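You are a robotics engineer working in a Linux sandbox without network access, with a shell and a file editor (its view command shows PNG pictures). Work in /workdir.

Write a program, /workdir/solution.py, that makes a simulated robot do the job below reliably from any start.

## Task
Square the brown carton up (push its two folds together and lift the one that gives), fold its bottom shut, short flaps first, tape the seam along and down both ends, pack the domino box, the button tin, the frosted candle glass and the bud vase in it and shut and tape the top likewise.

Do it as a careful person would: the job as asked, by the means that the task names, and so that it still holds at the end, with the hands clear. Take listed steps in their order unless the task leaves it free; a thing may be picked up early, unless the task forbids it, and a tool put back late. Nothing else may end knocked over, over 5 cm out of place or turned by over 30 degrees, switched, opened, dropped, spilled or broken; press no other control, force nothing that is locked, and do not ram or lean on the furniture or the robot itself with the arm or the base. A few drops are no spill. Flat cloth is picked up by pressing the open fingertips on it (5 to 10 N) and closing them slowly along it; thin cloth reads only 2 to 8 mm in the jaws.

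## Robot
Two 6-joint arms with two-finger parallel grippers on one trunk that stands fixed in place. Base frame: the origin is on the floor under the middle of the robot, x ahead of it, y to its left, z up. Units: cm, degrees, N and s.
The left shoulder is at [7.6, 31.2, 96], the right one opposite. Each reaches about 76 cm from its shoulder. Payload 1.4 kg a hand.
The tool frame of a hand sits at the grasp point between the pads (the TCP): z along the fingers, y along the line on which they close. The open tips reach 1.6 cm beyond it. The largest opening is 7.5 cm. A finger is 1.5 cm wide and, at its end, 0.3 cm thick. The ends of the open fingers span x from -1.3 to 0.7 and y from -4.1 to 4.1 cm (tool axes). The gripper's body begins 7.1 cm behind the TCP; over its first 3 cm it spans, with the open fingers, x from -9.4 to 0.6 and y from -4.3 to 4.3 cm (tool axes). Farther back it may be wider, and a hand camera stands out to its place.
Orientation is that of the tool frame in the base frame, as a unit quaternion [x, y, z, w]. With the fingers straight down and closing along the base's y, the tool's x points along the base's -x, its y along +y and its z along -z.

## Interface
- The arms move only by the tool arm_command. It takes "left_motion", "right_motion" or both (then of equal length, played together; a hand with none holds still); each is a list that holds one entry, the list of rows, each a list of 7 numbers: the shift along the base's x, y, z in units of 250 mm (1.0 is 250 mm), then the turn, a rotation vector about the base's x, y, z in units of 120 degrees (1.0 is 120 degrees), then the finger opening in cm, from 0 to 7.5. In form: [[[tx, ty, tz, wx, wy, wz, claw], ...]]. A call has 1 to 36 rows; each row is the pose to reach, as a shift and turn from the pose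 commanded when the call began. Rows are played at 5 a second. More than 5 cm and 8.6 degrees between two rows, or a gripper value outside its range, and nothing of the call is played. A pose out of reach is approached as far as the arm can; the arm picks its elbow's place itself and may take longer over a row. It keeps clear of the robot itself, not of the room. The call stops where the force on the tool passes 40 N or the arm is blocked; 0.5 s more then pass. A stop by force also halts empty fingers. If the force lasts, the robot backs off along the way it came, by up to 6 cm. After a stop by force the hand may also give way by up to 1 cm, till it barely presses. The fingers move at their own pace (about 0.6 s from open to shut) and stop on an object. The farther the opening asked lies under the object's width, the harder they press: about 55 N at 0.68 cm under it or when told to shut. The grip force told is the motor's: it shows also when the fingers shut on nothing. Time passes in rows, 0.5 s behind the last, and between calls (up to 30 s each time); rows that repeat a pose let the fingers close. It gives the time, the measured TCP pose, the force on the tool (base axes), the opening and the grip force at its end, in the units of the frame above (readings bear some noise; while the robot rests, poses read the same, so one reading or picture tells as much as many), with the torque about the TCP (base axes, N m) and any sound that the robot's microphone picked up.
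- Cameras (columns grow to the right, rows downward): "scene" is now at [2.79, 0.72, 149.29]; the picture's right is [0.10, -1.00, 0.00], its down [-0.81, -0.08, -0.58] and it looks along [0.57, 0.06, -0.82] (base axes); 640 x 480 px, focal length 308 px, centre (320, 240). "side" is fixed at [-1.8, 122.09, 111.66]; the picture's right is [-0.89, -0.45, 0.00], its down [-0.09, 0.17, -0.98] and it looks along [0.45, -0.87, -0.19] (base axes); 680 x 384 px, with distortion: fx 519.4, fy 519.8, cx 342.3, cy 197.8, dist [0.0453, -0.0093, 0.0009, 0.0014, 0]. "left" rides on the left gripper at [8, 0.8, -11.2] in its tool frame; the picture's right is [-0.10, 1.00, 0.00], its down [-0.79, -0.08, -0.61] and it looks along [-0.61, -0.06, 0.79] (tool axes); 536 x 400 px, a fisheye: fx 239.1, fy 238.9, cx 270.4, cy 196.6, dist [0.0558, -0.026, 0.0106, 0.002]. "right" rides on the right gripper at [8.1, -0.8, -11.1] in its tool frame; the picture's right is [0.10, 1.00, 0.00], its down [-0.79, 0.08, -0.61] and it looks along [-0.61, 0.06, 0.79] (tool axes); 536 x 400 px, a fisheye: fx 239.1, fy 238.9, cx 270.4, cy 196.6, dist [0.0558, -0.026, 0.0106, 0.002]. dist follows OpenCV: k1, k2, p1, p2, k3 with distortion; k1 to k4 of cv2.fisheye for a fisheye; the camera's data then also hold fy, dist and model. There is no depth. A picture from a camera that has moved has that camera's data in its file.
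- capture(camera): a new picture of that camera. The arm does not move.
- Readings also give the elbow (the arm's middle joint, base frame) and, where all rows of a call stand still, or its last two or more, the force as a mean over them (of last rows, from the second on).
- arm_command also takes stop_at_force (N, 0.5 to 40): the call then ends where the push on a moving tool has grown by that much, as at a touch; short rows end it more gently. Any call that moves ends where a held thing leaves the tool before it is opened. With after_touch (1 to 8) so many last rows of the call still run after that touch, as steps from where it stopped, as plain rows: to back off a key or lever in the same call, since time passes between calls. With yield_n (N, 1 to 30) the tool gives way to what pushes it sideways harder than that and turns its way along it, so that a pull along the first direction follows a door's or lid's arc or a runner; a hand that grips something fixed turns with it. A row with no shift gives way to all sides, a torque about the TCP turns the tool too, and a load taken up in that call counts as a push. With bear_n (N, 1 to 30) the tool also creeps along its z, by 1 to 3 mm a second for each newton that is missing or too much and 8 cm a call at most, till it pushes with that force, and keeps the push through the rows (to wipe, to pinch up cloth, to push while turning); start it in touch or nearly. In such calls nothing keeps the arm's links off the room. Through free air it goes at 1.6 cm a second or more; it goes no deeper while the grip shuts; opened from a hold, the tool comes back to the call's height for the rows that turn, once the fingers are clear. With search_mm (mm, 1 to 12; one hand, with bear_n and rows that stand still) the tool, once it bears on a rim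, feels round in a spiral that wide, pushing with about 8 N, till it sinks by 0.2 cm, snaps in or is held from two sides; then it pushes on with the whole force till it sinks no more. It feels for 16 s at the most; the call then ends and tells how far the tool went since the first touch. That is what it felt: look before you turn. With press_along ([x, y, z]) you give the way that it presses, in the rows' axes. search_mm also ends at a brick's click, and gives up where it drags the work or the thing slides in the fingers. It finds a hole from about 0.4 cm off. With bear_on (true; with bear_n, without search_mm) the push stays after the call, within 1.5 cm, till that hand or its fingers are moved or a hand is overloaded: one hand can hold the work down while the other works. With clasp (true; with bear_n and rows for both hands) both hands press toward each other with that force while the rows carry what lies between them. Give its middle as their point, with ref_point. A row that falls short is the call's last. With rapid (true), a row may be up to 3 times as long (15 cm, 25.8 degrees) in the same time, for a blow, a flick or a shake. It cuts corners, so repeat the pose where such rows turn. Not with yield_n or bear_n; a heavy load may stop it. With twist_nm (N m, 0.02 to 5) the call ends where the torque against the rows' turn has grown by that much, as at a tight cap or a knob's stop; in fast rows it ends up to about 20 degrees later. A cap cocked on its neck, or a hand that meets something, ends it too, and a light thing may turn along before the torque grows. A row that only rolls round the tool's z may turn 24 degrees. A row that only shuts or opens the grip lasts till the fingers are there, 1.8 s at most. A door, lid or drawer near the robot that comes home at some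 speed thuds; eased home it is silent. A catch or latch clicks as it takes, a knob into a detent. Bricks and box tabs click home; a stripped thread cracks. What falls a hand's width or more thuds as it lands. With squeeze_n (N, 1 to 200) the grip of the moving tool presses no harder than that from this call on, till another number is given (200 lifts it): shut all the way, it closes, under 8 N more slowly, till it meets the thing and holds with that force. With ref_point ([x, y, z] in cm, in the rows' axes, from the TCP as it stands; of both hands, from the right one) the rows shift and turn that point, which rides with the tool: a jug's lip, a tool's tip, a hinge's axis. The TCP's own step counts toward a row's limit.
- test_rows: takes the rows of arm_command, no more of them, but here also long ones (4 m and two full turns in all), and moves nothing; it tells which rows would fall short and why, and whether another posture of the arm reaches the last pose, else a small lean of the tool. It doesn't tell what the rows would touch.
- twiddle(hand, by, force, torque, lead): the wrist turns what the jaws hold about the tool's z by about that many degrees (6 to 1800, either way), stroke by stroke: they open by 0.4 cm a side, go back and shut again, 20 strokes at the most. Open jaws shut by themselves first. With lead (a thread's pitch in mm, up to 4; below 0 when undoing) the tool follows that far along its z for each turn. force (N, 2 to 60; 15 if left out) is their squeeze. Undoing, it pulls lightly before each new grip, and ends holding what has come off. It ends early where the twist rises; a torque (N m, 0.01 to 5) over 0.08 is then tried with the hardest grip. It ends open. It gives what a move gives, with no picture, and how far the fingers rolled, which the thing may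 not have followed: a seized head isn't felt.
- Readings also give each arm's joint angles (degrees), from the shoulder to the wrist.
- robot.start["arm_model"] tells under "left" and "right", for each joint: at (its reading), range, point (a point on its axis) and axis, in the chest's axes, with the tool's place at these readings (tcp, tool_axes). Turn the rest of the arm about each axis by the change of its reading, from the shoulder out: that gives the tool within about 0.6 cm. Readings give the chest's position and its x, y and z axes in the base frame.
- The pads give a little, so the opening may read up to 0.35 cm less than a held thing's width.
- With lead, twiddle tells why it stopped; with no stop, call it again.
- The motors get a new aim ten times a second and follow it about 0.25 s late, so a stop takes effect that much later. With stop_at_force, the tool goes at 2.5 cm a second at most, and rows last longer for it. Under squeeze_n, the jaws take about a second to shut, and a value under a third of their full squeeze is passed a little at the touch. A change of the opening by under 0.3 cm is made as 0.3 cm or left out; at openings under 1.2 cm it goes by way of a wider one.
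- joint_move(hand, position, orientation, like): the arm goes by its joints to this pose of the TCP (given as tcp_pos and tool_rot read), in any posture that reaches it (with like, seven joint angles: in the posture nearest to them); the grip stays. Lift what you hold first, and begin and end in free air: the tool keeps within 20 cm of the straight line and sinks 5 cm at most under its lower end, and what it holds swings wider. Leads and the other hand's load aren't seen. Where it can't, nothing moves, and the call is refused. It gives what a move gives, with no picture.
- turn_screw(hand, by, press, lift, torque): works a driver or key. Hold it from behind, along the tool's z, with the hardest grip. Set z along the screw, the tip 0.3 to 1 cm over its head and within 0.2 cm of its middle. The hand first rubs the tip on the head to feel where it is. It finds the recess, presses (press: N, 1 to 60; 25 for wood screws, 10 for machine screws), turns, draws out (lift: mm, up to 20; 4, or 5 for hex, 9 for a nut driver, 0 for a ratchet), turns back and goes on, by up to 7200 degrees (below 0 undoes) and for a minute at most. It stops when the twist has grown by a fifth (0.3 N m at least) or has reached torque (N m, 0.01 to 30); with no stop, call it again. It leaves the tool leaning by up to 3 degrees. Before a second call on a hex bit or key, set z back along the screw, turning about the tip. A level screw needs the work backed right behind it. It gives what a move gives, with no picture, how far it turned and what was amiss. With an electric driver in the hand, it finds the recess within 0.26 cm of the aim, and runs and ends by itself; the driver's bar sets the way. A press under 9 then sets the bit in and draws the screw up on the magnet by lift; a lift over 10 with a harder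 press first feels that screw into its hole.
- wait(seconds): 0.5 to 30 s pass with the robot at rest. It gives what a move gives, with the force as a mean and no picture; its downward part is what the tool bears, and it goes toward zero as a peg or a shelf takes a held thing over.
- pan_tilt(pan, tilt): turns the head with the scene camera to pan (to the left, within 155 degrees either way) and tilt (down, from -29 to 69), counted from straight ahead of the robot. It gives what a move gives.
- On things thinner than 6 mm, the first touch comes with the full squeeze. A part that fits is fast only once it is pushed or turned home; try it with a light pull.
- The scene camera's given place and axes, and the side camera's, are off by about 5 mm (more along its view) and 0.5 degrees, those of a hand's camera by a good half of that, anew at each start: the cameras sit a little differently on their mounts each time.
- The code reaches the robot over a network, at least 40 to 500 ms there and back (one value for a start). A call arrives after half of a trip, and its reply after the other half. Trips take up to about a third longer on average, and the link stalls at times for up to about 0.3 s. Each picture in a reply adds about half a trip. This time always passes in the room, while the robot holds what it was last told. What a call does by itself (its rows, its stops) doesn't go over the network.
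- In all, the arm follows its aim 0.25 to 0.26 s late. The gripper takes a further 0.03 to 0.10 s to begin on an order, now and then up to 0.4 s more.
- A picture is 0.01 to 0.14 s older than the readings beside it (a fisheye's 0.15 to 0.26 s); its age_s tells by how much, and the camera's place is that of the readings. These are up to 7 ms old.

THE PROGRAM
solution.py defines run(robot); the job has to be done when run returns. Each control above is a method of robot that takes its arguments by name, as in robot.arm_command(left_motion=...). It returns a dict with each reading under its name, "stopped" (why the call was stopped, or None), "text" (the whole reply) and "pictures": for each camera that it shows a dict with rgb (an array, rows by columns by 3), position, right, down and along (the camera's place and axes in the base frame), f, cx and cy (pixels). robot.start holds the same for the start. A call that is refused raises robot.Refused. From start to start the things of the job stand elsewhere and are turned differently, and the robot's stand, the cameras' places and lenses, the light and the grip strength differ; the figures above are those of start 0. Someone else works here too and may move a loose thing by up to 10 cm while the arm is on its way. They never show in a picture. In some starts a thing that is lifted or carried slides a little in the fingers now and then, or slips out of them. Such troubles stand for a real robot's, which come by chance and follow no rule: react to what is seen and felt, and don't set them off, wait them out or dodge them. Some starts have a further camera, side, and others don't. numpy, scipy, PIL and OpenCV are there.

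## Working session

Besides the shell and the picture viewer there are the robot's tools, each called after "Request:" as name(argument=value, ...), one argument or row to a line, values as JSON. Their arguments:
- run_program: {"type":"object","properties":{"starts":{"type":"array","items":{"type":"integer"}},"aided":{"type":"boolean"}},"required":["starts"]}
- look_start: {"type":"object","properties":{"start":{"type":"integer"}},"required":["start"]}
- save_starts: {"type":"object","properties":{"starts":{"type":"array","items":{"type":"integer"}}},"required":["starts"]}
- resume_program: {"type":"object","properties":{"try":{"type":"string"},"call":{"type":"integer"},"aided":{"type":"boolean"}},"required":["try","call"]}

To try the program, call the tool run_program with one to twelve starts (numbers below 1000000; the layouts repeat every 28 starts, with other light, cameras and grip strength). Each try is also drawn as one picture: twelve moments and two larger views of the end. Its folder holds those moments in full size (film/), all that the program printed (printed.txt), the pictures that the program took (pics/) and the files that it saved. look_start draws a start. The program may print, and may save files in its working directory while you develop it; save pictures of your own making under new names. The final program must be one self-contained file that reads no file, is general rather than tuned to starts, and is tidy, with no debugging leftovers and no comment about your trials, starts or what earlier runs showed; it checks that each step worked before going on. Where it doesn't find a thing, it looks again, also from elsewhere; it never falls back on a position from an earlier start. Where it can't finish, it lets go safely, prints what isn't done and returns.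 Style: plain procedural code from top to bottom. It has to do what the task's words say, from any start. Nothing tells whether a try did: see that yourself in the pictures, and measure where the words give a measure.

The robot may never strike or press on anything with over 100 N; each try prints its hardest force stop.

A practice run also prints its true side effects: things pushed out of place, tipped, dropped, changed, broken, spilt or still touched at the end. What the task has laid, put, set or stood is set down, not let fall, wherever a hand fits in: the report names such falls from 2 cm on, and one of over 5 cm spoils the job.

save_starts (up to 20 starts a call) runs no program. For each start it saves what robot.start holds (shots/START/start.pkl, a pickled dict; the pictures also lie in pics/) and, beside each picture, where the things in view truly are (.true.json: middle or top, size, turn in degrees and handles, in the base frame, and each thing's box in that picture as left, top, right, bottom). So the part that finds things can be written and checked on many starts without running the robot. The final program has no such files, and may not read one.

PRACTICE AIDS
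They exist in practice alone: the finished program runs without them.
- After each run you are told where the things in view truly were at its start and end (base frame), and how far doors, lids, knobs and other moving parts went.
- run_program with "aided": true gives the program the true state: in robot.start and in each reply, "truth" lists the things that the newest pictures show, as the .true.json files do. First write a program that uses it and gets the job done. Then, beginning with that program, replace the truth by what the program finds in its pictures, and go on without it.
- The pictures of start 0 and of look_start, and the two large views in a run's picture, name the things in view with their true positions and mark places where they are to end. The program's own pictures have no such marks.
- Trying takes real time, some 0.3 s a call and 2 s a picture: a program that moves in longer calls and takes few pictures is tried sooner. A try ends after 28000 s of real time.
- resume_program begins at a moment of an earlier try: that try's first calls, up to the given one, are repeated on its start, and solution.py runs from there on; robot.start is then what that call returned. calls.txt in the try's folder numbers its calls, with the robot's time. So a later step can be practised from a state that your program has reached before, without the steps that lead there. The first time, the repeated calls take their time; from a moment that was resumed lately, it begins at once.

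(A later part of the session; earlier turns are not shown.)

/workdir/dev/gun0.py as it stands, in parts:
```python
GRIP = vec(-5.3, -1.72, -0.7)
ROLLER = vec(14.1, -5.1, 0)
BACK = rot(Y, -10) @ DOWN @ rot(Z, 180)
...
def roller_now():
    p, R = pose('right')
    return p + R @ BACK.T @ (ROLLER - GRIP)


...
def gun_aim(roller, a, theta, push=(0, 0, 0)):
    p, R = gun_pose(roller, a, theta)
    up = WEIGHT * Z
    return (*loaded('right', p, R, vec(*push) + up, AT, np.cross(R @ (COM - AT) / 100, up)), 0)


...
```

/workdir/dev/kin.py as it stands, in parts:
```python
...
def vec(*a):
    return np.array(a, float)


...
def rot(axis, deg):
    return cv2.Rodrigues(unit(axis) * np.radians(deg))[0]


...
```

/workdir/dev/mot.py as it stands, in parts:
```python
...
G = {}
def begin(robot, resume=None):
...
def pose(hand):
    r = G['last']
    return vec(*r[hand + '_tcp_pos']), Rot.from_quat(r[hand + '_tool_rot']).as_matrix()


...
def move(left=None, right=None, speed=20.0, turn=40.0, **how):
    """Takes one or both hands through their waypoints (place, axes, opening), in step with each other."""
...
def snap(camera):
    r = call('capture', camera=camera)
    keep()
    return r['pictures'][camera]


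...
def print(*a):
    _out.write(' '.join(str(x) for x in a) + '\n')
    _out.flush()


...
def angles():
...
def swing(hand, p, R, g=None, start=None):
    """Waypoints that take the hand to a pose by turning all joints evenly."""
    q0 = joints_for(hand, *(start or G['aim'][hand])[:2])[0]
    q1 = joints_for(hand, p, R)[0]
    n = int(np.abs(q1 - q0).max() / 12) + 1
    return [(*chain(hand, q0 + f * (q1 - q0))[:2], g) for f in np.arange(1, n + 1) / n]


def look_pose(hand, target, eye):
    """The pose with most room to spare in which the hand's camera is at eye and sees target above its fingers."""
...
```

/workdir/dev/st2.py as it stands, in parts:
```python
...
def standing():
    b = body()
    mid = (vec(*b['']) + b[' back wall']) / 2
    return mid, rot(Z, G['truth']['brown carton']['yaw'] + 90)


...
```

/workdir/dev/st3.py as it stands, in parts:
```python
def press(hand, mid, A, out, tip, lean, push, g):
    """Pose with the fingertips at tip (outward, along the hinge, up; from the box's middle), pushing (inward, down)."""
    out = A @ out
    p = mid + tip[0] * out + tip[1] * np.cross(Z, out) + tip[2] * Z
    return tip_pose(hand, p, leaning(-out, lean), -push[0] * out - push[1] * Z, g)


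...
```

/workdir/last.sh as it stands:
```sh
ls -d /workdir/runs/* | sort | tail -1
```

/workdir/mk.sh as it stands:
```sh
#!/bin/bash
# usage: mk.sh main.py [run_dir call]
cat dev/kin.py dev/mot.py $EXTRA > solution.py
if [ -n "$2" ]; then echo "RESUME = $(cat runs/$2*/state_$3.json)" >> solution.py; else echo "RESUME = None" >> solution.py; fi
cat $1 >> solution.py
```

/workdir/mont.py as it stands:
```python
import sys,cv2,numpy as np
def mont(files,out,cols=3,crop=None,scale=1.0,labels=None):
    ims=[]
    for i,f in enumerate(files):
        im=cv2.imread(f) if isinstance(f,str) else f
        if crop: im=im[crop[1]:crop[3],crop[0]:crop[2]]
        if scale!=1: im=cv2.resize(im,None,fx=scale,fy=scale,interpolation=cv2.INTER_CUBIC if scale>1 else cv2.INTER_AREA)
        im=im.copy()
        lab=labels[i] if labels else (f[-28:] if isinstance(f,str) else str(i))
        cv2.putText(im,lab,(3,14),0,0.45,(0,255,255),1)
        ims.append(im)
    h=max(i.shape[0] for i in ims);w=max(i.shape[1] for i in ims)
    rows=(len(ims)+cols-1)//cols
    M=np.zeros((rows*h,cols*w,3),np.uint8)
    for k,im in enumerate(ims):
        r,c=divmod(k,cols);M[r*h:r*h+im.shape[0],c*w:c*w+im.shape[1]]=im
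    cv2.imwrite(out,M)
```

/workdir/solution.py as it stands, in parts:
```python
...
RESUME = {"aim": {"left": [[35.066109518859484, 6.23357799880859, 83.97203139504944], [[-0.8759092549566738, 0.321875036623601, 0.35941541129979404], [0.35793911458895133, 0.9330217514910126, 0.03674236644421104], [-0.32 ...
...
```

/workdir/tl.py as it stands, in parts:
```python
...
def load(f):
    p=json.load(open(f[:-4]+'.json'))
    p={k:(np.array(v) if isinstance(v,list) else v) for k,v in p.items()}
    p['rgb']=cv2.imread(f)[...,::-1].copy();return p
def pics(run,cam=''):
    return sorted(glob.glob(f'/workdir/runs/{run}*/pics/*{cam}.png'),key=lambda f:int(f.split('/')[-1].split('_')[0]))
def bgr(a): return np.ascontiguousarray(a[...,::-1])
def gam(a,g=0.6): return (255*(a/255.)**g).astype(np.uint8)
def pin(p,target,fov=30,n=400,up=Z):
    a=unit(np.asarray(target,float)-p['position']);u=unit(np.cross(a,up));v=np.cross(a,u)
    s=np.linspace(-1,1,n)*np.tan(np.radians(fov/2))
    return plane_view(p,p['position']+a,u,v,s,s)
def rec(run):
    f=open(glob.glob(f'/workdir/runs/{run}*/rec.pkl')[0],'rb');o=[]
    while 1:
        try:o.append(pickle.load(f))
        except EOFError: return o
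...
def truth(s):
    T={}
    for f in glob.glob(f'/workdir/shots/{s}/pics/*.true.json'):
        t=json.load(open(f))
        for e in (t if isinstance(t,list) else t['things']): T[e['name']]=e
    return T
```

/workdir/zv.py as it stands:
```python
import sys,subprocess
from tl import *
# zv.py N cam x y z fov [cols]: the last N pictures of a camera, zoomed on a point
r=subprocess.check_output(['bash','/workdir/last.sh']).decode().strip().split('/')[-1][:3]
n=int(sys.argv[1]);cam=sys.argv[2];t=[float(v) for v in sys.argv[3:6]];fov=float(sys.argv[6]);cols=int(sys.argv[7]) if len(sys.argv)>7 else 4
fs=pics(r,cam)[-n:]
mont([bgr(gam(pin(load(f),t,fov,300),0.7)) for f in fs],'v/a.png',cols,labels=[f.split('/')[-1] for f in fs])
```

```bash
cd /workdir && ./lg 300 150 | grep -E "ROLL|OUT" | cut -c1-110; ./py - <<'EOF'
from tl import *
r=sorted(glob.glob('runs/*'))[-1].split('/')[-1][:3]
fs=pics(r,'left')[-4:]
q=load(pics(r,'scene')[-1])
mont([bgr(gam(pin(load(f),(37,1,92),45,280),0.7)) for f in fs]+[bgr(gam(pin(q,(42,0,90),20,280),0.7))],'v/a.png',5)
EOF
```

```text
ROLL [-15 0.5 84 0 0] -> [-0.1 -15.9 1.7] th 82 b [0 0 0] []
ROLL [-14 0.5 84 0 0] -> [-0.4 -13.9 -1.5] th 86 b [0.2 0 1.2] []
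ROLL [-12.6 0.5 84 7 0] -> [0.3 -11.2 0.8] th 87 b [0.1 0 1.2] ['heard: rip']
ROLL [-12.6 1.5 84 7 0] -> [0.2 -11.1 1.5] th 87 b [0 0 1.2] ['heard: rip']
ROLL [-12.6 2.5 84 7 0] -> [0.1 -11.1 3.3] th 86 b [-0 0 0.7] []
ROLL [-12.6 4.5 84 3 0] -> [0.2 -8.9 6.7] th 88 b [-0.1 0 0.7] ['heard: rip']
ROLL [-12.6 6.9 82 1.5 0] -> [0.3 -10.4 9] th 84 b [-0.2 0 -0.5] []
ROLL [-9.8 6.9 78 0 1] -> [-0 -9.3 6.7] th 79 b [-0.2 -0.3 -0.5] ['heard: rip']
ROLL [-9.3 6.7 75 0 7] -> [-0 -9.7 6.5] th 76 b [-0.2 -0.1 0] []
ROLL [-2 6.7 72 0 7] -> [-0.4 -2.9 6.5] th 72 b [-0.1 0.4 0] ['heard: rip']
ROLL [5 6.7 52 0 7] -> [-0 5.4 6.6] th 53 b [-0 0.2 0] ['heard: snap, rip']
ROLL [10.6 6.7 42 0 7] -> [0.1 10.9 6.6] th 43 b [-0.1 0.1 0] ['heard: rip, rip']
ROLL [11.5 6.7 40 0 4] -> [0.1 12.6 5.9] th 42 b [-0.1 -0.6 0] []
ROLL [13 6.7 40 0 4] -> [-0.7 13.6 4.4] th 43 b [0.2 -0.9 0] []
ROLL [12.8 3.6 40 0 0] -> [1.1 12.6 4.9] th 41 b [-0.3 -0.9 -0.8] []
ROLL [12.8 3.6 40 0 0] -> [0.9 12.7 4.2] th 41 b [-0.6 -0.9 -1.1] []
ROLL [12.8 3.6 40 0 0] -> [0.6 12.7 3.6] th 41 b [-0.9 -0.9 -1.2] []
ROLL [12.6 3.4 40 -3 0] -> [0.5 12.5 3.7] th 41 b [-1.1 -0.9 -1.3] ['heard: rip']
ROLL [12.6 3.2 40 -7 0] -> [0.5 11.7 4.2] th 39 b [-1.3 -0.9 -1.9] []
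ROLL [12.6 2 40 -7 0] -> [0.2 11.5 3] th 38 b [-1.4 -0.9 -2.5] []
ROLL [12.6 1 40 -7 0] -> [-0.1 11.3 1.2] th 38 b [-1.4 -0.9 -2.6] ['heard: rip']
ROLL [12.6 0.3 40 -7 0] -> [0 11.3 0.4] th 38 b [-1.4 -0.9 -2.7] []
ROLL [12.6 0.5 48 -7 0] -> [-0.2 10.5 0.2] th 44 b [-1.3 -0.9 -2.5] ['heard: snap']
ROLL [12.6 0.5 55 -7 0] -> [0.7 10.5 0.9] th 50 b [-1.6 -0.9 -2.8] []
ROLL [12.6 0.5 62 -7 0] -> [0.4 9.7 1.4] th 56 b [-1.8 -0.9 -3.3] []
ROLL [12.6 0.5 68 -7 0] -> [0.9 9.8 1.6] th 61 b [-2.2 -0.9 -4] []
ROLL [17 0.5 55 0 0] -> [-1.2 15.9 -2.5] th 55 b [-1.6 -0.9 -4] []
ROLL [20 12 65 0 0] -> [-0.4 18.1 9.3] th 63 b [-1.5 -0.9 -4] []
```

View /workdir/v/a.png

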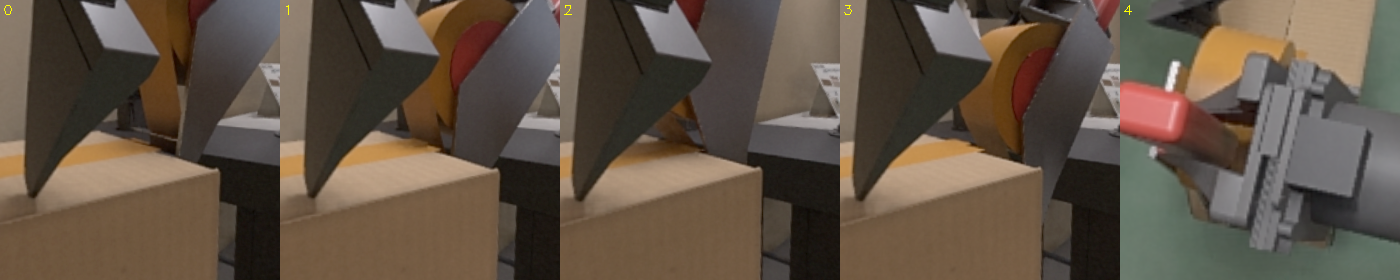

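```bash
cd /workdir && ls runs/068*/film runs/068*/pics | head -40 | tr '\n' ' '; cat > dev/main.py <<'EOF'
def run(robot):
    begin(robot, RESUME)
    snap('scene')
    mid, A = standing()
    p, R, g = G['aim']['left']
    q = pose('left')
    move(left=[(q[0], q[1], 6), (q[0] + vec(0, 6, 8), q[1], 6)], speed=8)
    move(right=(G['aim']['right'][0] + vec(5, -25, 3), None, 0), speed=10)
    snap('scene')
    move(left=swing('left', *look_pose('left', mid + 11 * A[:, 1] + 3 * Z, mid + A @ vec(8, 24, 12)), 7.5))
    snap('left')
    move(left=swing('left', *look_pose('left', mid - 11 * A[:, 1] + 3 * Z, mid + A @ vec(18, -15, 12)), 7.5))
    snap('left')
EOF
EXTRA="dev/st1.py dev/st2.py dev/st3.py dev/gun0.py" ./mk.sh dev/main.py 068 148
```

```text
runs/068_start30/film: 00_190s.png 01_190s.png 02_190s.png 03_191s.png 04_201s.png 05_213s.png 06_213s.png 07_224s.png 08_236s.png 09_245s.png 10_245s.png 11_245s.png  runs/068_start30/pics: 146_scene.json 146_scene.png 147_scene.json 147_scene.png 171_left.json 171_left.png 177_left.json 177_left.png 183_left.json 183_left.png 185_left.json 185_left.png 187_scene.json 187_scene.png 
```

Request:
resume_program(
  try="068_start30",
  call=148,
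  aided=true,
)

```text
start 30: the program ran to its end; ended at 268 s after 9 calls; force stops 0; side effects: sold carton back is still touched; tape gun is still touched; picture: runs/069_start30/film.png
truly, at the start (base frame, cm): brown carton middle [45.9, 0.6, 74.2], turned -94.0 degrees; domino box middle [76.9, 38.0, 75.7], turned -177.0 degrees; brown carton inside top [41.4, 0.9, 81.8], turned -94.0 degrees; button tin middle [66.2, 24.9, 75.7], turned 152.0 degrees; frosted candle glass middle [71.4, -9.8, 77.2], turned 155.0 degrees; bud vase middle [73.3, -26.9, 77.6], turned -66.0 degrees; brown carton back bottom flap middle [35.9, -13.7, 75.1], turned to 0.0 degrees (shut 90.0, open 0.0); brown carton front bottom flap middle [37.0, 1.2, 74.2], turned to 0.0 degrees (shut 90.0, open 0.0); brown carton left bottom flap middle [37.6, 4.7, 74.8], turned to 0.0 degrees (shut 90.0, open 0.0); short shaker middle [42.5, 40.0, 76.7], turned -101.0 degrees; brown carton back wall middle [44.7, -14.4, 75.1], turned to 178.0 degrees (shut 90.0, open 0.0); brown carton left wall middle [46.1, 4.1, 74.8], turned to 2.0 degrees (shut 90.0, open 0.0); tall shaker middle [46.5, 26.0, 78.7], turned -81.0 degrees; brown carton back top flap middle [53.6, -15.0, 75.1], turned to 0.0 degrees (shut 90.0, open 0.0); brown carton front top flap middle [54.7, -0.1, 74.2], turned to 0.0 degrees (shut 90.0, open 0.0); brown carton left top flap middle [54.6, 3.4, 74.8], turned to 0.0 degrees (shut 90.0, open 0.0)
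truly, at the end (base frame, cm): brown carton middle [52.2, -11.4, 86.6], turned -9.0 degrees; domino box middle [76.9, 38.0, 75.7], turned -177.0 degrees; brown carton inside top [53.5, -3.8, 91.1], turned -9.0 degrees; button tin middle [66.2, 24.9, 75.7], turned 152.0 degrees; frosted candle glass middle [71.4, -9.8, 77.2], turned 155.0 degrees; bud vase middle [73.3, -26.9, 77.6], turned -66.0 degrees; brown carton back bottom flap middle [54.7, -0.1, 91.7], turned to 90.3 degrees (shut 90.0, open 0.0); red tape gun middle [33.9, -21.7, 116.8], turned 0.0 degrees; brown carton right bottom flap middle [61.1, -4.9, 91.3], turned to 90.0 degrees (shut 90.0, open 0.0); brown carton back wall middle [55.4, 3.7, 86.6], turned to 92.4 degrees (shut 90.0, open 0.0); brown carton right wall middle [64.8, -5.7, 86.6], turned to 87.6 degrees (shut 90.0, open 0.0); brown carton front bottom flap middle [52.9, -7.6, 91.7], turned to 90.2 degrees (shut 90.0, open 0.0); brown carton left bottom flap middle [46.5, -2.8, 91.3], turned to 90.0 degrees (shut 90.0, open 0.0); brown carton back top flap middle [55.4, 3.8, 77.8], turned to -1.2 degrees (shut 90.0, open 0.0); brown carton left wall middle [42.8, -2.0, 86.6], turned to 87.6 degrees (shut 90.0, open 0.0); brown carton right top flap middle [64.8, -5.7, 78.2], turned to 0.1 degrees (shut 90.0, open 0.0)
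truly, parts that move: brown carton back bottom flap turns from 90 (shut) to 0 (open) degrees: 0 at the start, 0 to 90.3 on the way, 90.3 at the end; brown carton front bottom flap turns from 90 (shut) to 0 (open) degrees: 0 at the start, 0 to 90.4 on the way, 90.2 at the end; brown carton left bottom flap turns from 90 (shut) to 0 (open) degrees: 0 at the start, 0 to 90.5 on the way, 90 at the end; brown carton back wall turns from 90 (shut) to 0 (open) degrees: 178 at the start, 92.4 to 178 on the way, 92.4 at the end; brown carton left wall turns from 90 (shut) to 0 (open) degrees: 2 at the start, 2 to 87.6 on the way, 87.6 at the end; brown carton back top flap turns from 90 (shut) to 0 (open) degrees: 0 at the start, -1.2 to 1 on the way, -1.2 at the end; brown carton front top flap turns from 90 (shut) to 0 (open) degrees: 0 at the start, 0 to 1.1 on the way, 1.1 at the end; brown carton left top flap turns from 90 (shut) to 0 (open) degrees: 0 at the start, 0 to 0 on the way, 0 at the end
```

```bash
cd /workdir && ./lg 8 150 | cut -c1-150; ./py - <<'EOF'
from tl import *
r=sorted(glob.glob('runs/*'))[-1].split('/')[-1][:3]
fs=pics(r,'left')[-2:]
q=load(pics(r,'scene')[-1])
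mont([bgr(gam(pin(q,(48,-1,90),26,400),0.7)),bgr(gam(pin(load(fs[0]),(42,0,90),70,400),0.7)),bgr(gam(pin(load(fs[1]),(58,-3,90),70,400),0.7))],'v/a.png',3)
EOF
```

```text
OUT OF REACH left -10 [17 63 14 94 48 -86]
#150 t=248.9 | L p[52.6 10.4 100.6] e[-0.1 -0.5 -0.9] r[-0 2 -0] F[7 -1 2] g5.95/0 
OUT OF REACH right -5 [-19 -25 132 -93 2 47]
#151 t=252.3 | R p[30.5 -20.8 121.2] e[0.1 -0 -1.2] r[2 6 0] F[1 1 -1] g2.21/28 
#153 t=259.0 | L p[39.2 6.7 90.5] e[-0.1 0.1 -1.2] r[2 1 -0] F[2 -0 -2] g7.45/0 
OUT OF REACH left -2 [15 66 27 70 36 -120]
#155 t=266.9 | L p[60.4 3.4 95.6] e[0.3 -0.7 3] r[-4 -2 -1] F[6 -0 5] g7.45/0 
#156 t=268.3 | L p[60 3.2 95.6] e[0.4 0 1.4] r[-2 -1 -1] F[6 0 4] g7.45/0 
```

View /workdir/v/a.png

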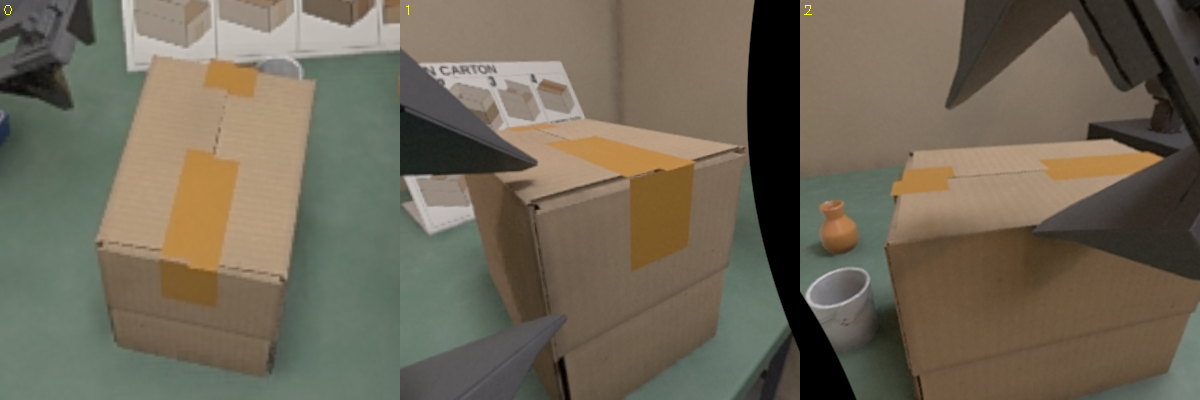

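```bash
cd /workdir
./py - <<'EOF'
from tl import *
for s in range(28):
    T=truth(s)
    names=[n for n in T if 'carton' not in n or n=='brown carton']
    if s==0: print(names); print(T[names[0]])
    f=lambda n:('%3.0f,%3.0f'%tuple(T[n]['centre'][:2]) if n in T else '   -   ')
    g=lambda n:('%4.0f'%T[n]['yaw'] if n in T else '   -')
    print('%2d'%s,'C',f('brown carton'),g('brown carton'),'| dom',f('domino box'),g('domino box'),'| tin',f('button tin'),g('button tin'),'| gl',f('frosted candle glass'),'| va',f('bud vase'),'| sh',f('tall shaker'),g('tall shaker'),'| gun',f('red tape gun'))
EOF
cat > dev/main.py <<'EOF'
def run(robot):
    begin(robot, RESUME)
    snap('scene')
    mid, A = standing()
    a = A[:, 1]
    bias = np.zeros(3)
    def go(l, u, th, H, V, free='lu', speed=5):
        r = move(right=gun_aim(mid + A @ (vec(0, l, u) + bias), a, th, H * a - V * Z), speed=speed, turn=20)
        at = A.T @ (roller_now() - mid)
        bias[:] += 0.6 * np.clip(vec(0, l, u) - at, -2, 2) * vec(0.7, 'l' in free, 'u' in free)
        B = A.T @ pose('right')[1] @ BACK.T
        print('ROLL', np.round((l, u, th, H, V), 1), '->', at.round(1), 'th', round(np.degrees(np.arctan2(-B[2, 0], -B[1, 0]))), 'b', bias.round(1), [t for t in r['text'].split('\n') if 'heard' in t or 'reach' in t])
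        return at
    go(-15, 0.5, 84, 0, 0, '')
    go(-14, 0, 84, 0, 0, '')
    at = go(-12.6, 0, 84, 8, 0, '')
    u = 0
    while at[2] < 2.2 and u < 8:
        u += 1
        at = go(-12.6, u, 84, 8, 0, '')
    at = go(-12.6, u - 0.5, 84, 2, 0, '')
    while at[2] < 6.0 and u < 12:
        u += 0.8
        at = go(-12.6, u, 83, 2, 0, '')
    for _ in range(5):
        if go(-10, 6.9, 80, 0, 1, 'l')[1] > -10.3: break
    go(-9.6, 6.7, 76, 0, 6, 'l')
    go(-9.3, 6.7, 74, 0, 11, 'l')
    go(-2, 6.7, 70, 0, 11, 'l')
    snap('scene')
    hold = lambda l, z, F, g: press('left', mid, A, Y, (l, 0, z), 45, (0, F), g)
    aside = lambda z, F: press('left', mid, A, X, (5.5, -2, z), 45, (0, F), 6)
    move(left=[hold(5, 6, 0, 3.5), hold(7, 9, 0, 3.5)], speed=8); angles()
    p, R, g = G['aim']['left']
    move(left=[(p + 12 * A[:, 0], R, 6), press('left', mid, A, X, (13, 0, 10), 45, (0, 0), 6)])
    move(left=[aside(8, 0), aside(6, 0), aside(6, 24)], speed=6); angles()
    go(4, 6.7, 52, 0, 11, 'l')
    go(9.5, 6.7, 42, 0, 10, 'l')
    go(10.6, 6.7, 40, 0, 6, 'l')
    for _ in range(5):
        if go(12.8, 6.7, 40, 0, 3, 'l')[1] > 12.5: break
    for _ in range(5):
        if go(12.8, 3.4, 38, 0, 0, 'u')[2] < 4.0: break
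    go(12.6, 3.2, 38, -8, 0, 'u')
    for u in (1.5, 0, 0, 0):
        if go(12.6, u, 38, -8, 0, 'u')[2] < 0.6: break
    for th in (46, 52):
        go(12.6, 0.3, th, -7, 0, '')
    bias[:] = 0
    go(16, 2, 50, 0, 0, '')
    go(18, 12, 60, 0, 0, '')
    q = pose('left')
    move(left=[(q[0], q[1], 6), (q[0] + vec(0, 6, 8), q[1], 6)], speed=8)
    move(right=(G['aim']['right'][0] + vec(10, -25, 0), None, 0), speed=10)
    snap('scene'); angles()
EOF
EXTRA="dev/st1.py dev/st2.py dev/st3.py dev/gun0.py" ./mk.sh dev/main.py 066 111
```

```text
['brown carton', 'domino box', 'button tin', 'frosted candle glass', 'bud vase', 'short shaker', 'tall shaker']
{'name': 'brown carton', 'centre': [51.7, 3.0, 74.2], 'size': [22.0, 10.1, 0.4], 'yaw': -109.0, 'tilt': 0, 'foot_top_z': [74.0, 74.3]}
 0 C  52,  3 -109 | dom  59, 27  164 | tin  66, 40  -44 | gl  43,-31 | va  65,-18 | sh  46, 21  -81 | gun    -   
 1 C  33,  5  -94 | dom  47, 24   36 | tin  61, 36 -139 | gl  57,-15 | va  50,-27 | sh  32, 26  -81 | gun  40,-41
 2 C  46,  1  -94 | dom  77, 38 -177 | tin  66, 25  152 | gl  71,-10 | va  73,-27 | sh  46, 26  -81 | gun    -   
 3 C  34,  6  -90 | dom  56, 21 -171 | tin  55, 30  125 | gl  55, -4 | va  52,-27 | sh  32, 26  -81 | gun  40,-41
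 4 C  30, -5  -66 | dom  64, 27  155 | tin  54, 16  -42 | gl  54,-11 | va  56,-21 | sh  32, 26  -81 | gun  40,-41
 5 C  40,  0  -64 | dom  60, 24   39 | tin  51, 42  -45 | gl  64,  0 | va  62,-25 | sh  42, 26  -81 | gun    -   
 6 C  46, -4  -82 | dom  65, 28  166 | tin  64, 39   34 | gl  64,  0 | va  70,-11 | sh  46, 26  -81 | gun    -   
 7 C  48, -2  -95 | dom  54, 20  -93 | tin  70,  1   29 | gl  43,-37 | va  73,-19 | sh  46, 16  -81 | gun    -   
 8 C  45, -2  -64 | dom  53, 37  164 | tin  71,  4   74 | gl  66,-31 | va  69, -7 | sh  46, 21  -81 | gun    -   
 9 C    -       - | dom  63, 35 -136 | tin  67,  9   12 | gl  66, -7 | va  49,-25 | sh  42, 26  -81 | gun  50,-41
10 C  50, -5 -105 | dom  69, 22  158 | tin  70,  2 -127 | gl  62,-32 | va  71, -8 | sh  46, 21  -81 | gun    -   
11 C  44,  6  -90 | dom  62, 43  -31 | tin  65,  3   48 | gl  65,-16 | va  56,-23 | sh  42, 26  -81 | gun  50,-41
12 C  48, -5  -76 | dom  63, 33  -40 | tin  60, 18 -137 | gl  71,-24 | va  71,-14 | sh  46, 21  -81 | gun    -   
13 C  49, -7 -101 | dom  63, 26  -28 | tin  69,  7  -26 | gl  70, -9 | va  68,-19 | sh  46, 21  -81 | gun    -   
14 C  45, -4   10 | dom  54, 39   99 | tin  54, 20   -8 | gl  60,-23 | va  45,-23 | sh  42, 26  -81 | gun  50,-41
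15 C  40,  6  -90 | dom  47, 43   43 | tin  59, 15  113 | gl  58, -4 | va  46,-24 | sh  36, 26  -81 | gun    -   
16 C    -       - | dom  48, 49   21 | tin  60, -0  -79 | gl  48,-29 | va  58,-20 | sh  36, 26  -81 | gun  45,-41
17 C  34,  6  -90 | dom  42, 47   94 | tin  53, 45  -53 | gl  58,-27 | va  51, -3 | sh  32, 26  -81 | gun    -   
18 C  44,  6  -90 | dom  64, 22   92 | tin  57, 27   89 | gl  39,-24 | va  62, -3 | sh  42, 26  -81 | gun    -   
19 C  50, -4  -90 | dom  53, 32  -55 | tin  66, 23   60 | gl  68,-36 | va  66,-13 | sh  46, 16  -81 | gun    -   
20 C  49,-14  -81 | dom  57, 28   -8 | tin  58, 15   -2 | gl  65,  5 | va  70,-25 | sh  46, 16  -81 | gun    -   
21 C  34,  6  -84 | dom  39, 25   98 | tin  57, -4  161 | gl  59,-23 | va  29,-26 | sh  32, 26  -81 | gun    -   
22 C    -       - | dom  54, 31  -58 | tin  54, 15 -144 | gl  55,-20 | va  47,-24 | sh  32, 26  -81 | gun  40,-41
23 C  38, -3 -112 | dom  54, 48  -58 | tin  59,  9  -89 | gl  62,-22 | va  53,-27 | sh  32, 26  -81 | gun    -   
24 C  41, -2  -92 | dom  59, 44   19 | tin  53, 25 -127 | gl  56,-11 | va  64,-28 | sh  32, 26  -81 | gun  40,-41
25 C  50, -3  -80 | dom  66, 24  105 | tin  53, 40  147 | gl  64,-30 | va  41,-33 | sh  46, 21  -81 | gun    -   
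26 C    -       - | dom  61, 24  113 | tin  66,  4  160 | gl  43,-26 | va  65,-12 | sh  42, 26  -81 | gun    -   
27 C  44,  3  -58 | dom  73, 36   21 | tin  66, 19  119 | gl  69, -4 | va  57,-27 | sh  42, 26  -81 | gun  50,-41
```

Request:
resume_program(
  try="066_start30",
  call=111,
  aided=true,
)

```text
start 30: the program ran to its end; ended at 253 s after 37 calls; force stops 0; side effects: tape gun is still touched; picture: runs/070_start30/film.png
truly, at the start (base frame, cm): brown carton middle [45.9, 0.6, 74.2], turned -94.0 degrees; domino box middle [76.9, 38.0, 75.7], turned -177.0 degrees; brown carton inside top [41.4, 0.9, 81.8], turned -94.0 degrees; button tin middle [66.2, 24.9, 75.7], turned 152.0 degrees; frosted candle glass middle [71.4, -9.8, 77.2], turned 155.0 degrees; bud vase middle [73.3, -26.9, 77.6], turned -66.0 degrees; brown carton back bottom flap middle [35.9, -13.7, 75.1], turned to 0.0 degrees (shut 90.0, open 0.0); brown carton front bottom flap middle [37.0, 1.2, 74.2], turned to 0.0 degrees (shut 90.0, open 0.0); brown carton left bottom flap middle [37.6, 4.7, 74.8], turned to 0.0 degrees (shut 90.0, open 0.0); short shaker middle [42.5, 40.0, 76.7], turned -101.0 degrees; brown carton back wall middle [44.7, -14.4, 75.1], turned to 178.0 degrees (shut 90.0, open 0.0); brown carton left wall middle [46.1, 4.1, 74.8], turned to 2.0 degrees (shut 90.0, open 0.0); tall shaker middle [46.5, 26.0, 78.7], turned -81.0 degrees; brown carton back top flap middle [53.6, -15.0, 75.1], turned to 0.0 degrees (shut 90.0, open 0.0); brown carton front top flap middle [54.7, -0.1, 74.2], turned to 0.0 degrees (shut 90.0, open 0.0); brown carton left top flap middle [54.6, 3.4, 74.8], turned to 0.0 degrees (shut 90.0, open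 0.0)
truly, at the end (base frame, cm): brown carton middle [47.7, -9.1, 86.6], turned -15.0 degrees; domino box middle [76.9, 38.0, 75.7], turned -177.0 degrees; brown carton inside top [49.7, -1.7, 91.1], turned -15.0 degrees; button tin middle [66.2, 24.9, 75.7], turned 152.0 degrees; frosted candle glass middle [71.4, -9.8, 77.2], turned 155.0 degrees; bud vase middle [73.3, -26.9, 77.6], turned -66.0 degrees; red tape gun middle [39.1, -20.8, 117.0], turned -2.0 degrees; brown carton back bottom flap middle [50.1, 2.2, 91.7], turned to 90.3 degrees (shut 90.0, open 0.0); brown carton back wall middle [51.1, 5.9, 86.6], turned to 87.6 degrees (shut 90.0, open 0.0); brown carton left bottom flap middle [42.3, 0.5, 91.3], turned to 90.0 degrees (shut 90.0, open 0.0); brown carton right bottom flap middle [56.4, -3.7, 91.3], turned to 90.0 degrees (shut 90.0, open 0.0); brown carton front bottom flap middle [48.7, -5.4, 91.7], turned to 90.3 degrees (shut 90.0, open 0.0); brown carton left wall middle [38.6, 1.3, 86.6], turned to 92.4 degrees (shut 90.0, open 0.0); brown carton back top flap middle [51.1, 5.9, 77.8], turned to 0.4 degrees (shut 90.0, open 0.0); tall shaker middle [46.5, 26.0, 78.7], turned -81.0 degrees; brown carton left top flap middle [38.6, 1.3, 78.2], turned to 0.0 degrees (shut 90.0, open 0.0)
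truly, parts that move: brown carton back bottom flap turns from 90 (shut) to 0 (open) degrees: 0 at the start, 0 to 90.4 on the way, 90.3 at the end; brown carton front bottom flap turns from 90 (shut) to 0 (open) degrees: 0 at the start, 0 to 90.4 on the way, 90.3 at the end; brown carton left bottom flap turns from 90 (shut) to 0 (open) degrees: 0 at the start, 0 to 90.6 on the way, 90 at the end; brown carton back wall turns from 90 (shut) to 0 (open) degrees: 178 at the start, 87.6 to 178 on the way, 87.6 at the end; brown carton left wall turns from 90 (shut) to 0 (open) degrees: 2 at the start, 2 to 92.4 on the way, 92.4 at the end; brown carton back top flap turns from 90 (shut) to 0 (open) degrees: 0 at the start, 0 to 1 on the way, 0.4 at the end; brown carton front top flap turns from 90 (shut) to 0 (open) degrees: 0 at the start, 0 to 1 on the way, 1 at the end; brown carton left top flap turns from 90 (shut) to 0 (open) degrees: 0 at the start, 0 to 0 on the way, 0 at the end
```

```bash
cd /workdir && ./lg 300 150 | grep -E "ROLL|OUT" | cut -c1-110; ./lg 2; ./py zv.py 2 scene 48 -1 90 26 2
```

```text
ROLL [-15 0.5 84 0 0] -> [-0.1 -15.9 1.7] th 82 b [0 0 0] []
ROLL [-14 0 84 0 0] -> [-0.3 -14 -1.5] th 85 b [0.2 0 0] []
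ROLL [-12.6 0 84 8 0] -> [0.3 -11.1 -0.6] th 87 b [0.1 0 0] []
ROLL [-12.6 1 84 8 0] -> [0.1 -10.5 -0.4] th 88 b [0 0 0] []
ROLL [-12.6 2 84 8 0] -> [0 -10.5 1.2] th 88 b [0 0 0] ['heard: rip']
ROLL [-12.6 3 84 8 0] -> [0 -10.4 2.9] th 87 b [0 0 0] []
ROLL [-12.6 2.5 84 2 0] -> [0.2 -11.8 3.5] th 85 b [-0.1 0 0] []
ROLL [-12.6 3.8 83 2 0] -> [0.2 -12 3.7] th 84 b [-0.2 0 0] []
ROLL [-12.6 4.6 83 2 0] -> [0.2 -12 4.2] th 84 b [-0.2 0 0] []
ROLL [-12.6 5.4 83 2 0] -> [0.1 -11.7 5.9] th 84 b [-0.3 0 0] []
ROLL [-12.6 6.2 83 2 0] -> [-0 -10.7 8] th 84 b [-0.3 0 0] []
ROLL [-10 6.9 80 0 1] -> [0.1 -9.6 6.7] th 81 b [-0.3 -0.2 0] ['heard: rip']
ROLL [-9.6 6.7 76 0 6] -> [-0.1 -9.7 6.5] th 77 b [-0.3 -0.2 0] []
ROLL [-9.3 6.7 74 0 11] -> [-0.2 -9.5 6.3] th 75 b [-0.2 -0.1 0] []
ROLL [-2 6.7 70 0 11] -> [-0.4 -3.1 6.4] th 70 b [0 0.6 0] []
ROLL [4 6.7 52 0 11] -> [-0.2 4.6 6.3] th 53 b [0.1 0.2 0] ['heard: snap']
ROLL [9.5 6.7 42 0 10] -> [-0.1 9.8 6.3] th 43 b [0.1 0 0] []
ROLL [10.6 6.7 40 0 6] -> [-0 10.6 6.5] th 41 b [0.2 0.1 0] []
ROLL [12.8 6.7 40 0 3] -> [-0.1 13.8 4.9] th 42 b [0.2 -0.5 0] []
ROLL [12.8 3.4 38 0 0] -> [0.7 12.9 4.1] th 39 b [-0.1 -0.5 -0.4] []
ROLL [12.8 3.4 38 0 0] -> [1.1 12.9 4.6] th 39 b [-0.6 -0.5 -1.1] []
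ROLL [12.8 3.4 38 0 0] -> [0.6 12.8 3.7] th 39 b [-0.8 -0.5 -1.3] []
ROLL [12.6 3.2 38 -8 0] -> [0.2 11.2 4.7] th 36 b [-0.9 -0.5 -2.2] ['heard: rip']
ROLL [12.6 1.5 38 -8 0] -> [-0.1 11.2 2] th 36 b [-0.9 -0.5 -2.5] ['heard: rip']
ROLL [12.6 0 38 -8 0] -> [-0.1 11.1 0.1] th 36 b [-0.8 -0.5 -2.6] []
ROLL [12.6 0.3 46 -7 0] -> [-0.3 10.7 -0.5] th 42 b [-0.7 -0.5 -2.6] []
ROLL [12.6 0.3 52 -7 0] -> [0.8 10.7 0.2] th 47 b [-1 -0.5 -2.6] ['heard: snap']
ROLL [16 2 50 0 0] -> [0.8 15.5 2.6] th 48 b [-0.3 0 0] []
ROLL [18 12 60 0 0] -> [1 17.3 13.8] th 58 b [-0.7 0 0] []
OUT OF REACH left -2 [18 60 24 90 49 -84]
#147 t=252.9 | R p[35.6 -20 121.1] e[0.4 -0.3 -1.9] r[2 8 -1] F[0 0 -2] g2.21/27 
 wall 92.4 bot FBLR 90 90 90 90 top - 0 - - C [47.7, -9.1, 86.6] -15.0 90 I [49.7, -1.7, 91.1] -15.0
```

View /workdir/v/a.png

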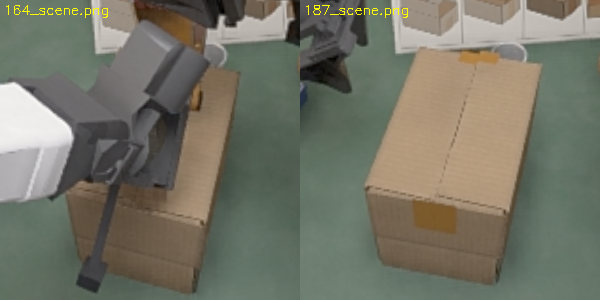

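```bash
cd /workdir && ./py - <<'EOF'
from tl import *
exec(open('dev/gun0.py').read())
for run,ns in (('067',range(118,137)),('068',range(118,136)),('070',range(120,142))):
    print(run)
    for e in rec(run):
        if e['n'] in ns:
            r=e['r'];T={t['name']:t for t in r.get('truth') or []}
            g=T.get('red tape gun')
            R=Rot.from_quat(r['right_tool_rot']).as_matrix();B=R@BACK.T;A=rot(Z,75)
            p=vec(*r['right_tcp_pos']);ro=A.T@(p+B@(ROLLER-GRIP)-vec(48.4,-1.3,86.6))
            h=[l for l in r['text'].split('\n') if 'heard' in l]
            if g and (h or ro[2]>6): print(e['n'],ro.round(1),'lean %.1f'%np.degrees(np.arcsin(B[2,2])),'tilt',g['tilt'],'dc',(B.T@(vec(*g['centre'])-p)+GRIP).round(1),[T.get('brown carton %s bottom flap'%s,{}).get('now') for s in('front','back')],h)
print(g)
EOF
```

```text
067
118 [  0.1 -11.6   0.8] lean 0.2 tilt 86 dc [0.2 0.8 0.3] [90.3, 89.6] ['heard: rip']
120 [  0.1 -11.4   5.1] lean -0.5 tilt 87 dc [-0.1  0.9  0.3] [90.3, 89.6] ['heard: rip']
122 [  0.1 -11.1   6.6] lean -0.8 tilt 87 dc [-0.   0.4  0.3] [90.3, 89.6] []
123 [  0.1 -11.1   6.6] lean -0.8 tilt 87 dc [-0.   0.4  0.3] [90.3, 89.6] []
128 [ 2.2 -4.   6.7] lean 0.0 tilt 84 dc [0.1 0.1 0.3] [90.3, 89.9] ['heard: rip']
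129 [ 2.2 -4.   6.7] lean 0.0 tilt 84 dc [0.1 0.1 0.3] [90.3, 89.9] ['heard: rip']
130 [ 2.2 -3.9  6.7] lean -0.0 tilt 84 dc [0.2 0.2 0.3] [90.3, 89.9] []
131 [ 2.2 -3.8  6.7] lean -0.0 tilt 84 dc [0.2 0.1 0.3] [90.3, 89.9] []
132 [ 1.8 -3.9  6.7] lean 0.0 tilt 83 dc [0.2 0.3 0.5] [90.3, 90.0] []
133 [1.3 8.7 6.7] lean -0.1 tilt 84 dc [ 0.3 -0.2  0.4] [90.3, 90.0] ['heard: rip, rip, rip, rip']
134 [0.7 9.5 6.7] lean -0.0 tilt 84 dc [ 0.3 -0.3  0.4] [90.3, 90.0] []
135 [ 0.4 10.3  6.7] lean -0.2 tilt 85 dc [ 0.3 -0.2  0.4] [90.3, 90.0] []
136 [ 0.2 10.2  6.9] lean -0.4 tilt 85 dc [ 0.3 -0.5  0.4] [90.3, 90.0] []
068
118 [ 0.2 -9.2  6.7] lean -0.5 tilt 87 dc [0.  0.4 0.2] [90.3, 89.6] ['heard: rip']
119 [  0.3 -10.7   9. ] lean -1.4 tilt 88 dc [0.1 0.3 0.1] [90.3, 89.6] []
120 [ 0.  -9.6  6.7] lean -0.5 tilt 87 dc [0.2 0.2 0.2] [90.4, 90.3] ['heard: rip']
121 [  0.  -10.1   6.5] lean -0.4 tilt 87 dc [0.  0.1 0.2] [90.4, 90.3] []
122 [-0.3 -3.2  6.5] lean 0.2 tilt 86 dc [0.1 0.2 0.2] [90.4, 90.3] ['heard: rip']
123 [-0.3 -3.2  6.6] lean 0.2 tilt 86 dc [0.1 0.2 0.2] [90.4, 90.3] []
124 [-0.3 -3.2  6.6] lean 0.2 tilt 86 dc [0.1 0.2 0.2] [90.3, 90.3] []
125 [-0.3 -3.1  6.6] lean 0.2 tilt 86 dc [0.1 0.2 0.2] [90.3, 90.3] []
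126 [0.  5.  6.6] lean 0.1 tilt 86 dc [ 0.3 -0.1  0.2] [90.3, 90.3] ['heard: snap, rip']
127 [ 0.2 10.5  6.6] lean 0.0 tilt 86 dc [ 0.4 -0.1  0.1] [90.3, 90.3] ['heard: rip, rip']
134 [ 0.5 12.1  3.7] lean -2.3 tilt 89 dc [ 0.2 -0.7  0.1] [90.3, 90.3] ['heard: rip']
070
123 [  0.  -11.1   8. ] lean -1.0 tilt 88 dc [0.2 0.4 0.2] [90.3, 89.6] []
124 [ 0.1 -9.9  6.7] lean -0.5 tilt 87 dc [0.3 0.2 0.2] [90.4, 90.3] ['heard: rip']
125 [ -0.1 -10.1   6.5] lean -0.5 tilt 87 dc [0.1 0.2 0.2] [90.4, 90.3] []
126 [-0.2 -9.9  6.3] lean -0.3 tilt 87 dc [-0.1  0.3  0.2] [90.4, 90.4] []
127 [-0.4 -3.4  6.4] lean 0.4 tilt 86 dc [0.  0.3 0.2] [90.4, 90.3] []
128 [-0.4 -3.4  6.4] lean 0.4 tilt 86 dc [0.  0.3 0.2] [90.4, 90.3] []
129 [-0.4 -3.4  6.4] lean 0.3 tilt 86 dc [0.  0.3 0.2] [90.4, 90.3] []
130 [-0.4 -3.3  6.4] lean 0.3 tilt 86 dc [0.1 0.3 0.2] [90.4, 90.3] []
131 [-0.4 -3.3  6.4] lean 0.4 tilt 86 dc [0.  0.3 0.2] [90.4, 90.3] []
132 [-0.2  4.3  6.3] lean 0.3 tilt 86 dc [0.2 0.2 0.2] [90.4, 90.3] ['heard: snap']
133 [-0.1  9.5  6.3] lean 0.7 tilt 85 dc [0.3 0.1 0.3] [90.4, 90.3] []
134 [ 0.  10.2  6.5] lean 0.5 tilt 85 dc [ 0.4 -0.1  0.2] [90.4, 90.3] []
139 [ 0.2 10.9  4.7] lean -3.2 tilt 90 dc [ 0.2 -1.1  0.1] [90.3, 90.3] ['heard: rip']
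140 [-0.  10.8  2. ] lean -2.4 tilt 89 dc [ 0.1 -1.1  0.1] [90.3, 90.3] ['heard: rip']
{'name': 'red tape gun', 'centre': [29.2, 3.2, 98.1], 'size': [30.7, 12.5, 5.8], 'yaw': -18.0, 'tilt': 89, 'foot_top_z': [83.7, 112.5], 'handles': [[21.1, 5.8, 102.5]]}
```

```bash
cd /workdir
cat > dev/main.py <<'EOF'
def run(robot):
    begin(robot, RESUME)
    snap('scene')
    mid, A = standing()
    a = A[:, 1]
    bias = vec(-0.3, -0.2, 0)
    def go(l, u, th, H, V, free='lu', speed=5):
        r = move(right=gun_aim(mid + A @ (vec(0, l, u) + bias), a, th, H * a - V * Z), speed=speed, turn=20)
        at = A.T @ (roller_now() - mid)
        bias[:] += 0.6 * np.clip(vec(0, l, u) - at, -2, 2) * vec(0.7, 'l' in free, 'u' in free)
        B = A.T @ pose('right')[1] @ BACK.T
        print('ROLL', np.round((l, u, th, H, V), 1), '->', at.round(2), 'th', round(np.degrees(np.arctan2(-B[2, 0], -B[1, 0]))), 'b', bias.round(1), [t for t in r['text'].split('\n') if 'heard' in t or 'reach' in t])
        return at
    go(-9.6, 6.7, 78, 0, 4, 'l')
    go(-6, 6.7, 72, 0, 4, 'l')
    go(-2, 6.7, 66, 0, 3, 'l')
    hold = lambda l, z, F, g: press('left', mid, A, Y, (l, 0, z), 45, (0, F), g)
    aside = lambda z, F: press('left', mid, A, X, (5.5, -2, z), 45, (0, F), 6)
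    move(left=[hold(5, 6, 0, 3.5), hold(7, 9, 0, 3.5)], speed=8); angles()
    p, R, g = G['aim']['left']
    move(left=[(p + 12 * A[:, 0], R, 6), press('left', mid, A, X, (13, 0, 10), 45, (0, 0), 6)])
    move(left=[aside(8, 0), aside(6, 0), aside(6, 24)], speed=6); angles()
    go(2, 6.7, 58, 0, 4, 'l')
    go(6, 6.7, 50, 0, 3, 'l')
    go(10, 6.7, 42, 0, 2, 'l')
    for _ in range(5):
        if go(12.8, 6.7, 40, 0, 3, 'l')[1] > 12.5: break
    for _ in range(5):
        if go(12.8, 3.0, 38, 0, 0, 'u')[2] < 4.0: break
    go(12.6, 2.7, 38, -6, 0, 'u')
    for u in (1.5, 0, 0, 0):
        if go(12.6, u, 38, -6, 0, 'u')[2] < 0.6: break
    for th in (46, 52):
        go(12.6, 0.3, th, -5, 0, '')
    bias[:] = 0
    go(16, 2, 50, 0, 0, '')
    go(18, 12, 60, 0, 0, '')
    q = pose('left')
    move(left=[(q[0], q[1], 6), (q[0] + vec(0, 6, 8), q[1], 6)], speed=8)
    move(right=(G['aim']['right'][0] + vec(10, -25, 0), None, 0), speed=10)
    snap('scene'); angles()
EOF
EXTRA="dev/st1.py dev/st2.py dev/st3.py dev/gun0.py" ./mk.sh dev/main.py 070 124
```

```text
(no output)
```

Request:
resume_program(
  try="070_start30",
  call=124,
  aided=true,
)

```text
start 30: the program ran to its end; ended at 249 s after 22 calls; force stops 0; side effects: tape gun is still touched; picture: runs/071_start30/film.png
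truly, at the start (base frame, cm): brown carton middle [45.9, 0.6, 74.2], turned -94.0 degrees; domino box middle [76.9, 38.0, 75.7], turned -177.0 degrees; brown carton inside top [41.4, 0.9, 81.8], turned -94.0 degrees; button tin middle [66.2, 24.9, 75.7], turned 152.0 degrees; frosted candle glass middle [71.4, -9.8, 77.2], turned 155.0 degrees; bud vase middle [73.3, -26.9, 77.6], turned -66.0 degrees; brown carton back bottom flap middle [35.9, -13.7, 75.1], turned to 0.0 degrees (shut 90.0, open 0.0); brown carton front bottom flap middle [37.0, 1.2, 74.2], turned to 0.0 degrees (shut 90.0, open 0.0); brown carton left bottom flap middle [37.6, 4.7, 74.8], turned to 0.0 degrees (shut 90.0, open 0.0); short shaker middle [42.5, 40.0, 76.7], turned -101.0 degrees; brown carton back wall middle [44.7, -14.4, 75.1], turned to 178.0 degrees (shut 90.0, open 0.0); brown carton left wall middle [46.1, 4.1, 74.8], turned to 2.0 degrees (shut 90.0, open 0.0); tall shaker middle [46.5, 26.0, 78.7], turned -81.0 degrees; brown carton back top flap middle [53.6, -15.0, 75.1], turned to 0.0 degrees (shut 90.0, open 0.0); brown carton front top flap middle [54.7, -0.1, 74.2], turned to 0.0 degrees (shut 90.0, open 0.0); brown carton left top flap middle [54.6, 3.4, 74.8], turned to 0.0 degrees (shut 90.0, open 0.0)
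truly, at the end (base frame, cm): brown carton middle [47.0, -8.9, 86.6], turned -15.0 degrees; domino box middle [76.9, 38.0, 75.7], turned -177.0 degrees; brown carton inside top [49.0, -1.5, 91.1], turned -15.0 degrees; button tin middle [66.2, 24.9, 75.7], turned 152.0 degrees; frosted candle glass middle [71.4, -9.8, 77.2], turned 155.0 degrees; bud vase middle [73.3, -26.9, 77.6], turned -66.0 degrees; red tape gun middle [39.0, -20.7, 117.3], turned -2.0 degrees; brown carton back bottom flap middle [50.1, 2.2, 91.7], turned to 90.3 degrees (shut 90.0, open 0.0); brown carton back wall middle [51.1, 5.9, 86.6], turned to 90.4 degrees (shut 90.0, open 0.0); brown carton left bottom flap middle [41.9, 0.4, 91.3], turned to 90.0 degrees (shut 90.0, open 0.0); brown carton right bottom flap middle [56.1, -3.4, 91.3], turned to 90.0 degrees (shut 90.0, open 0.0); brown carton front bottom flap middle [48.0, -5.2, 91.7], turned to 90.2 degrees (shut 90.0, open 0.0); brown carton left wall middle [38.2, 1.4, 86.6], turned to 89.6 degrees (shut 90.0, open 0.0); brown carton back top flap middle [51.0, 5.9, 77.8], turned to 0.5 degrees (shut 90.0, open 0.0); brown carton left top flap middle [38.2, 1.4, 78.2], turned to 0.0 degrees (shut 90.0, open 0.0); tall shaker middle [46.5, 26.0, 78.7], turned -81.0 degrees
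truly, parts that move: brown carton back bottom flap turns from 90 (shut) to 0 (open) degrees: 0 at the start, 0 to 90.3 on the way, 90.3 at the end; brown carton front bottom flap turns from 90 (shut) to 0 (open) degrees: 0 at the start, 0 to 90.4 on the way, 90.2 at the end; brown carton left bottom flap turns from 90 (shut) to 0 (open) degrees: 0 at the start, 0 to 90.6 on the way, 90 at the end; brown carton back wall turns from 90 (shut) to 0 (open) degrees: 178 at the start, 90.4 to 178 on the way, 90.4 at the end; brown carton left wall turns from 90 (shut) to 0 (open) degrees: 2 at the start, 2 to 89.6 on the way, 89.6 at the end; brown carton back top flap turns from 90 (shut) to 0 (open) degrees: 0 at the start, 0 to 1 on the way, 0.5 at the end; brown carton front top flap turns from 90 (shut) to 0 (open) degrees: 0 at the start, 0 to 0.9 on the way, 0.9 at the end; brown carton left top flap turns from 90 (shut) to 0 (open) degrees: 0 at the start, 0 to 0 on the way, 0 at the end
```

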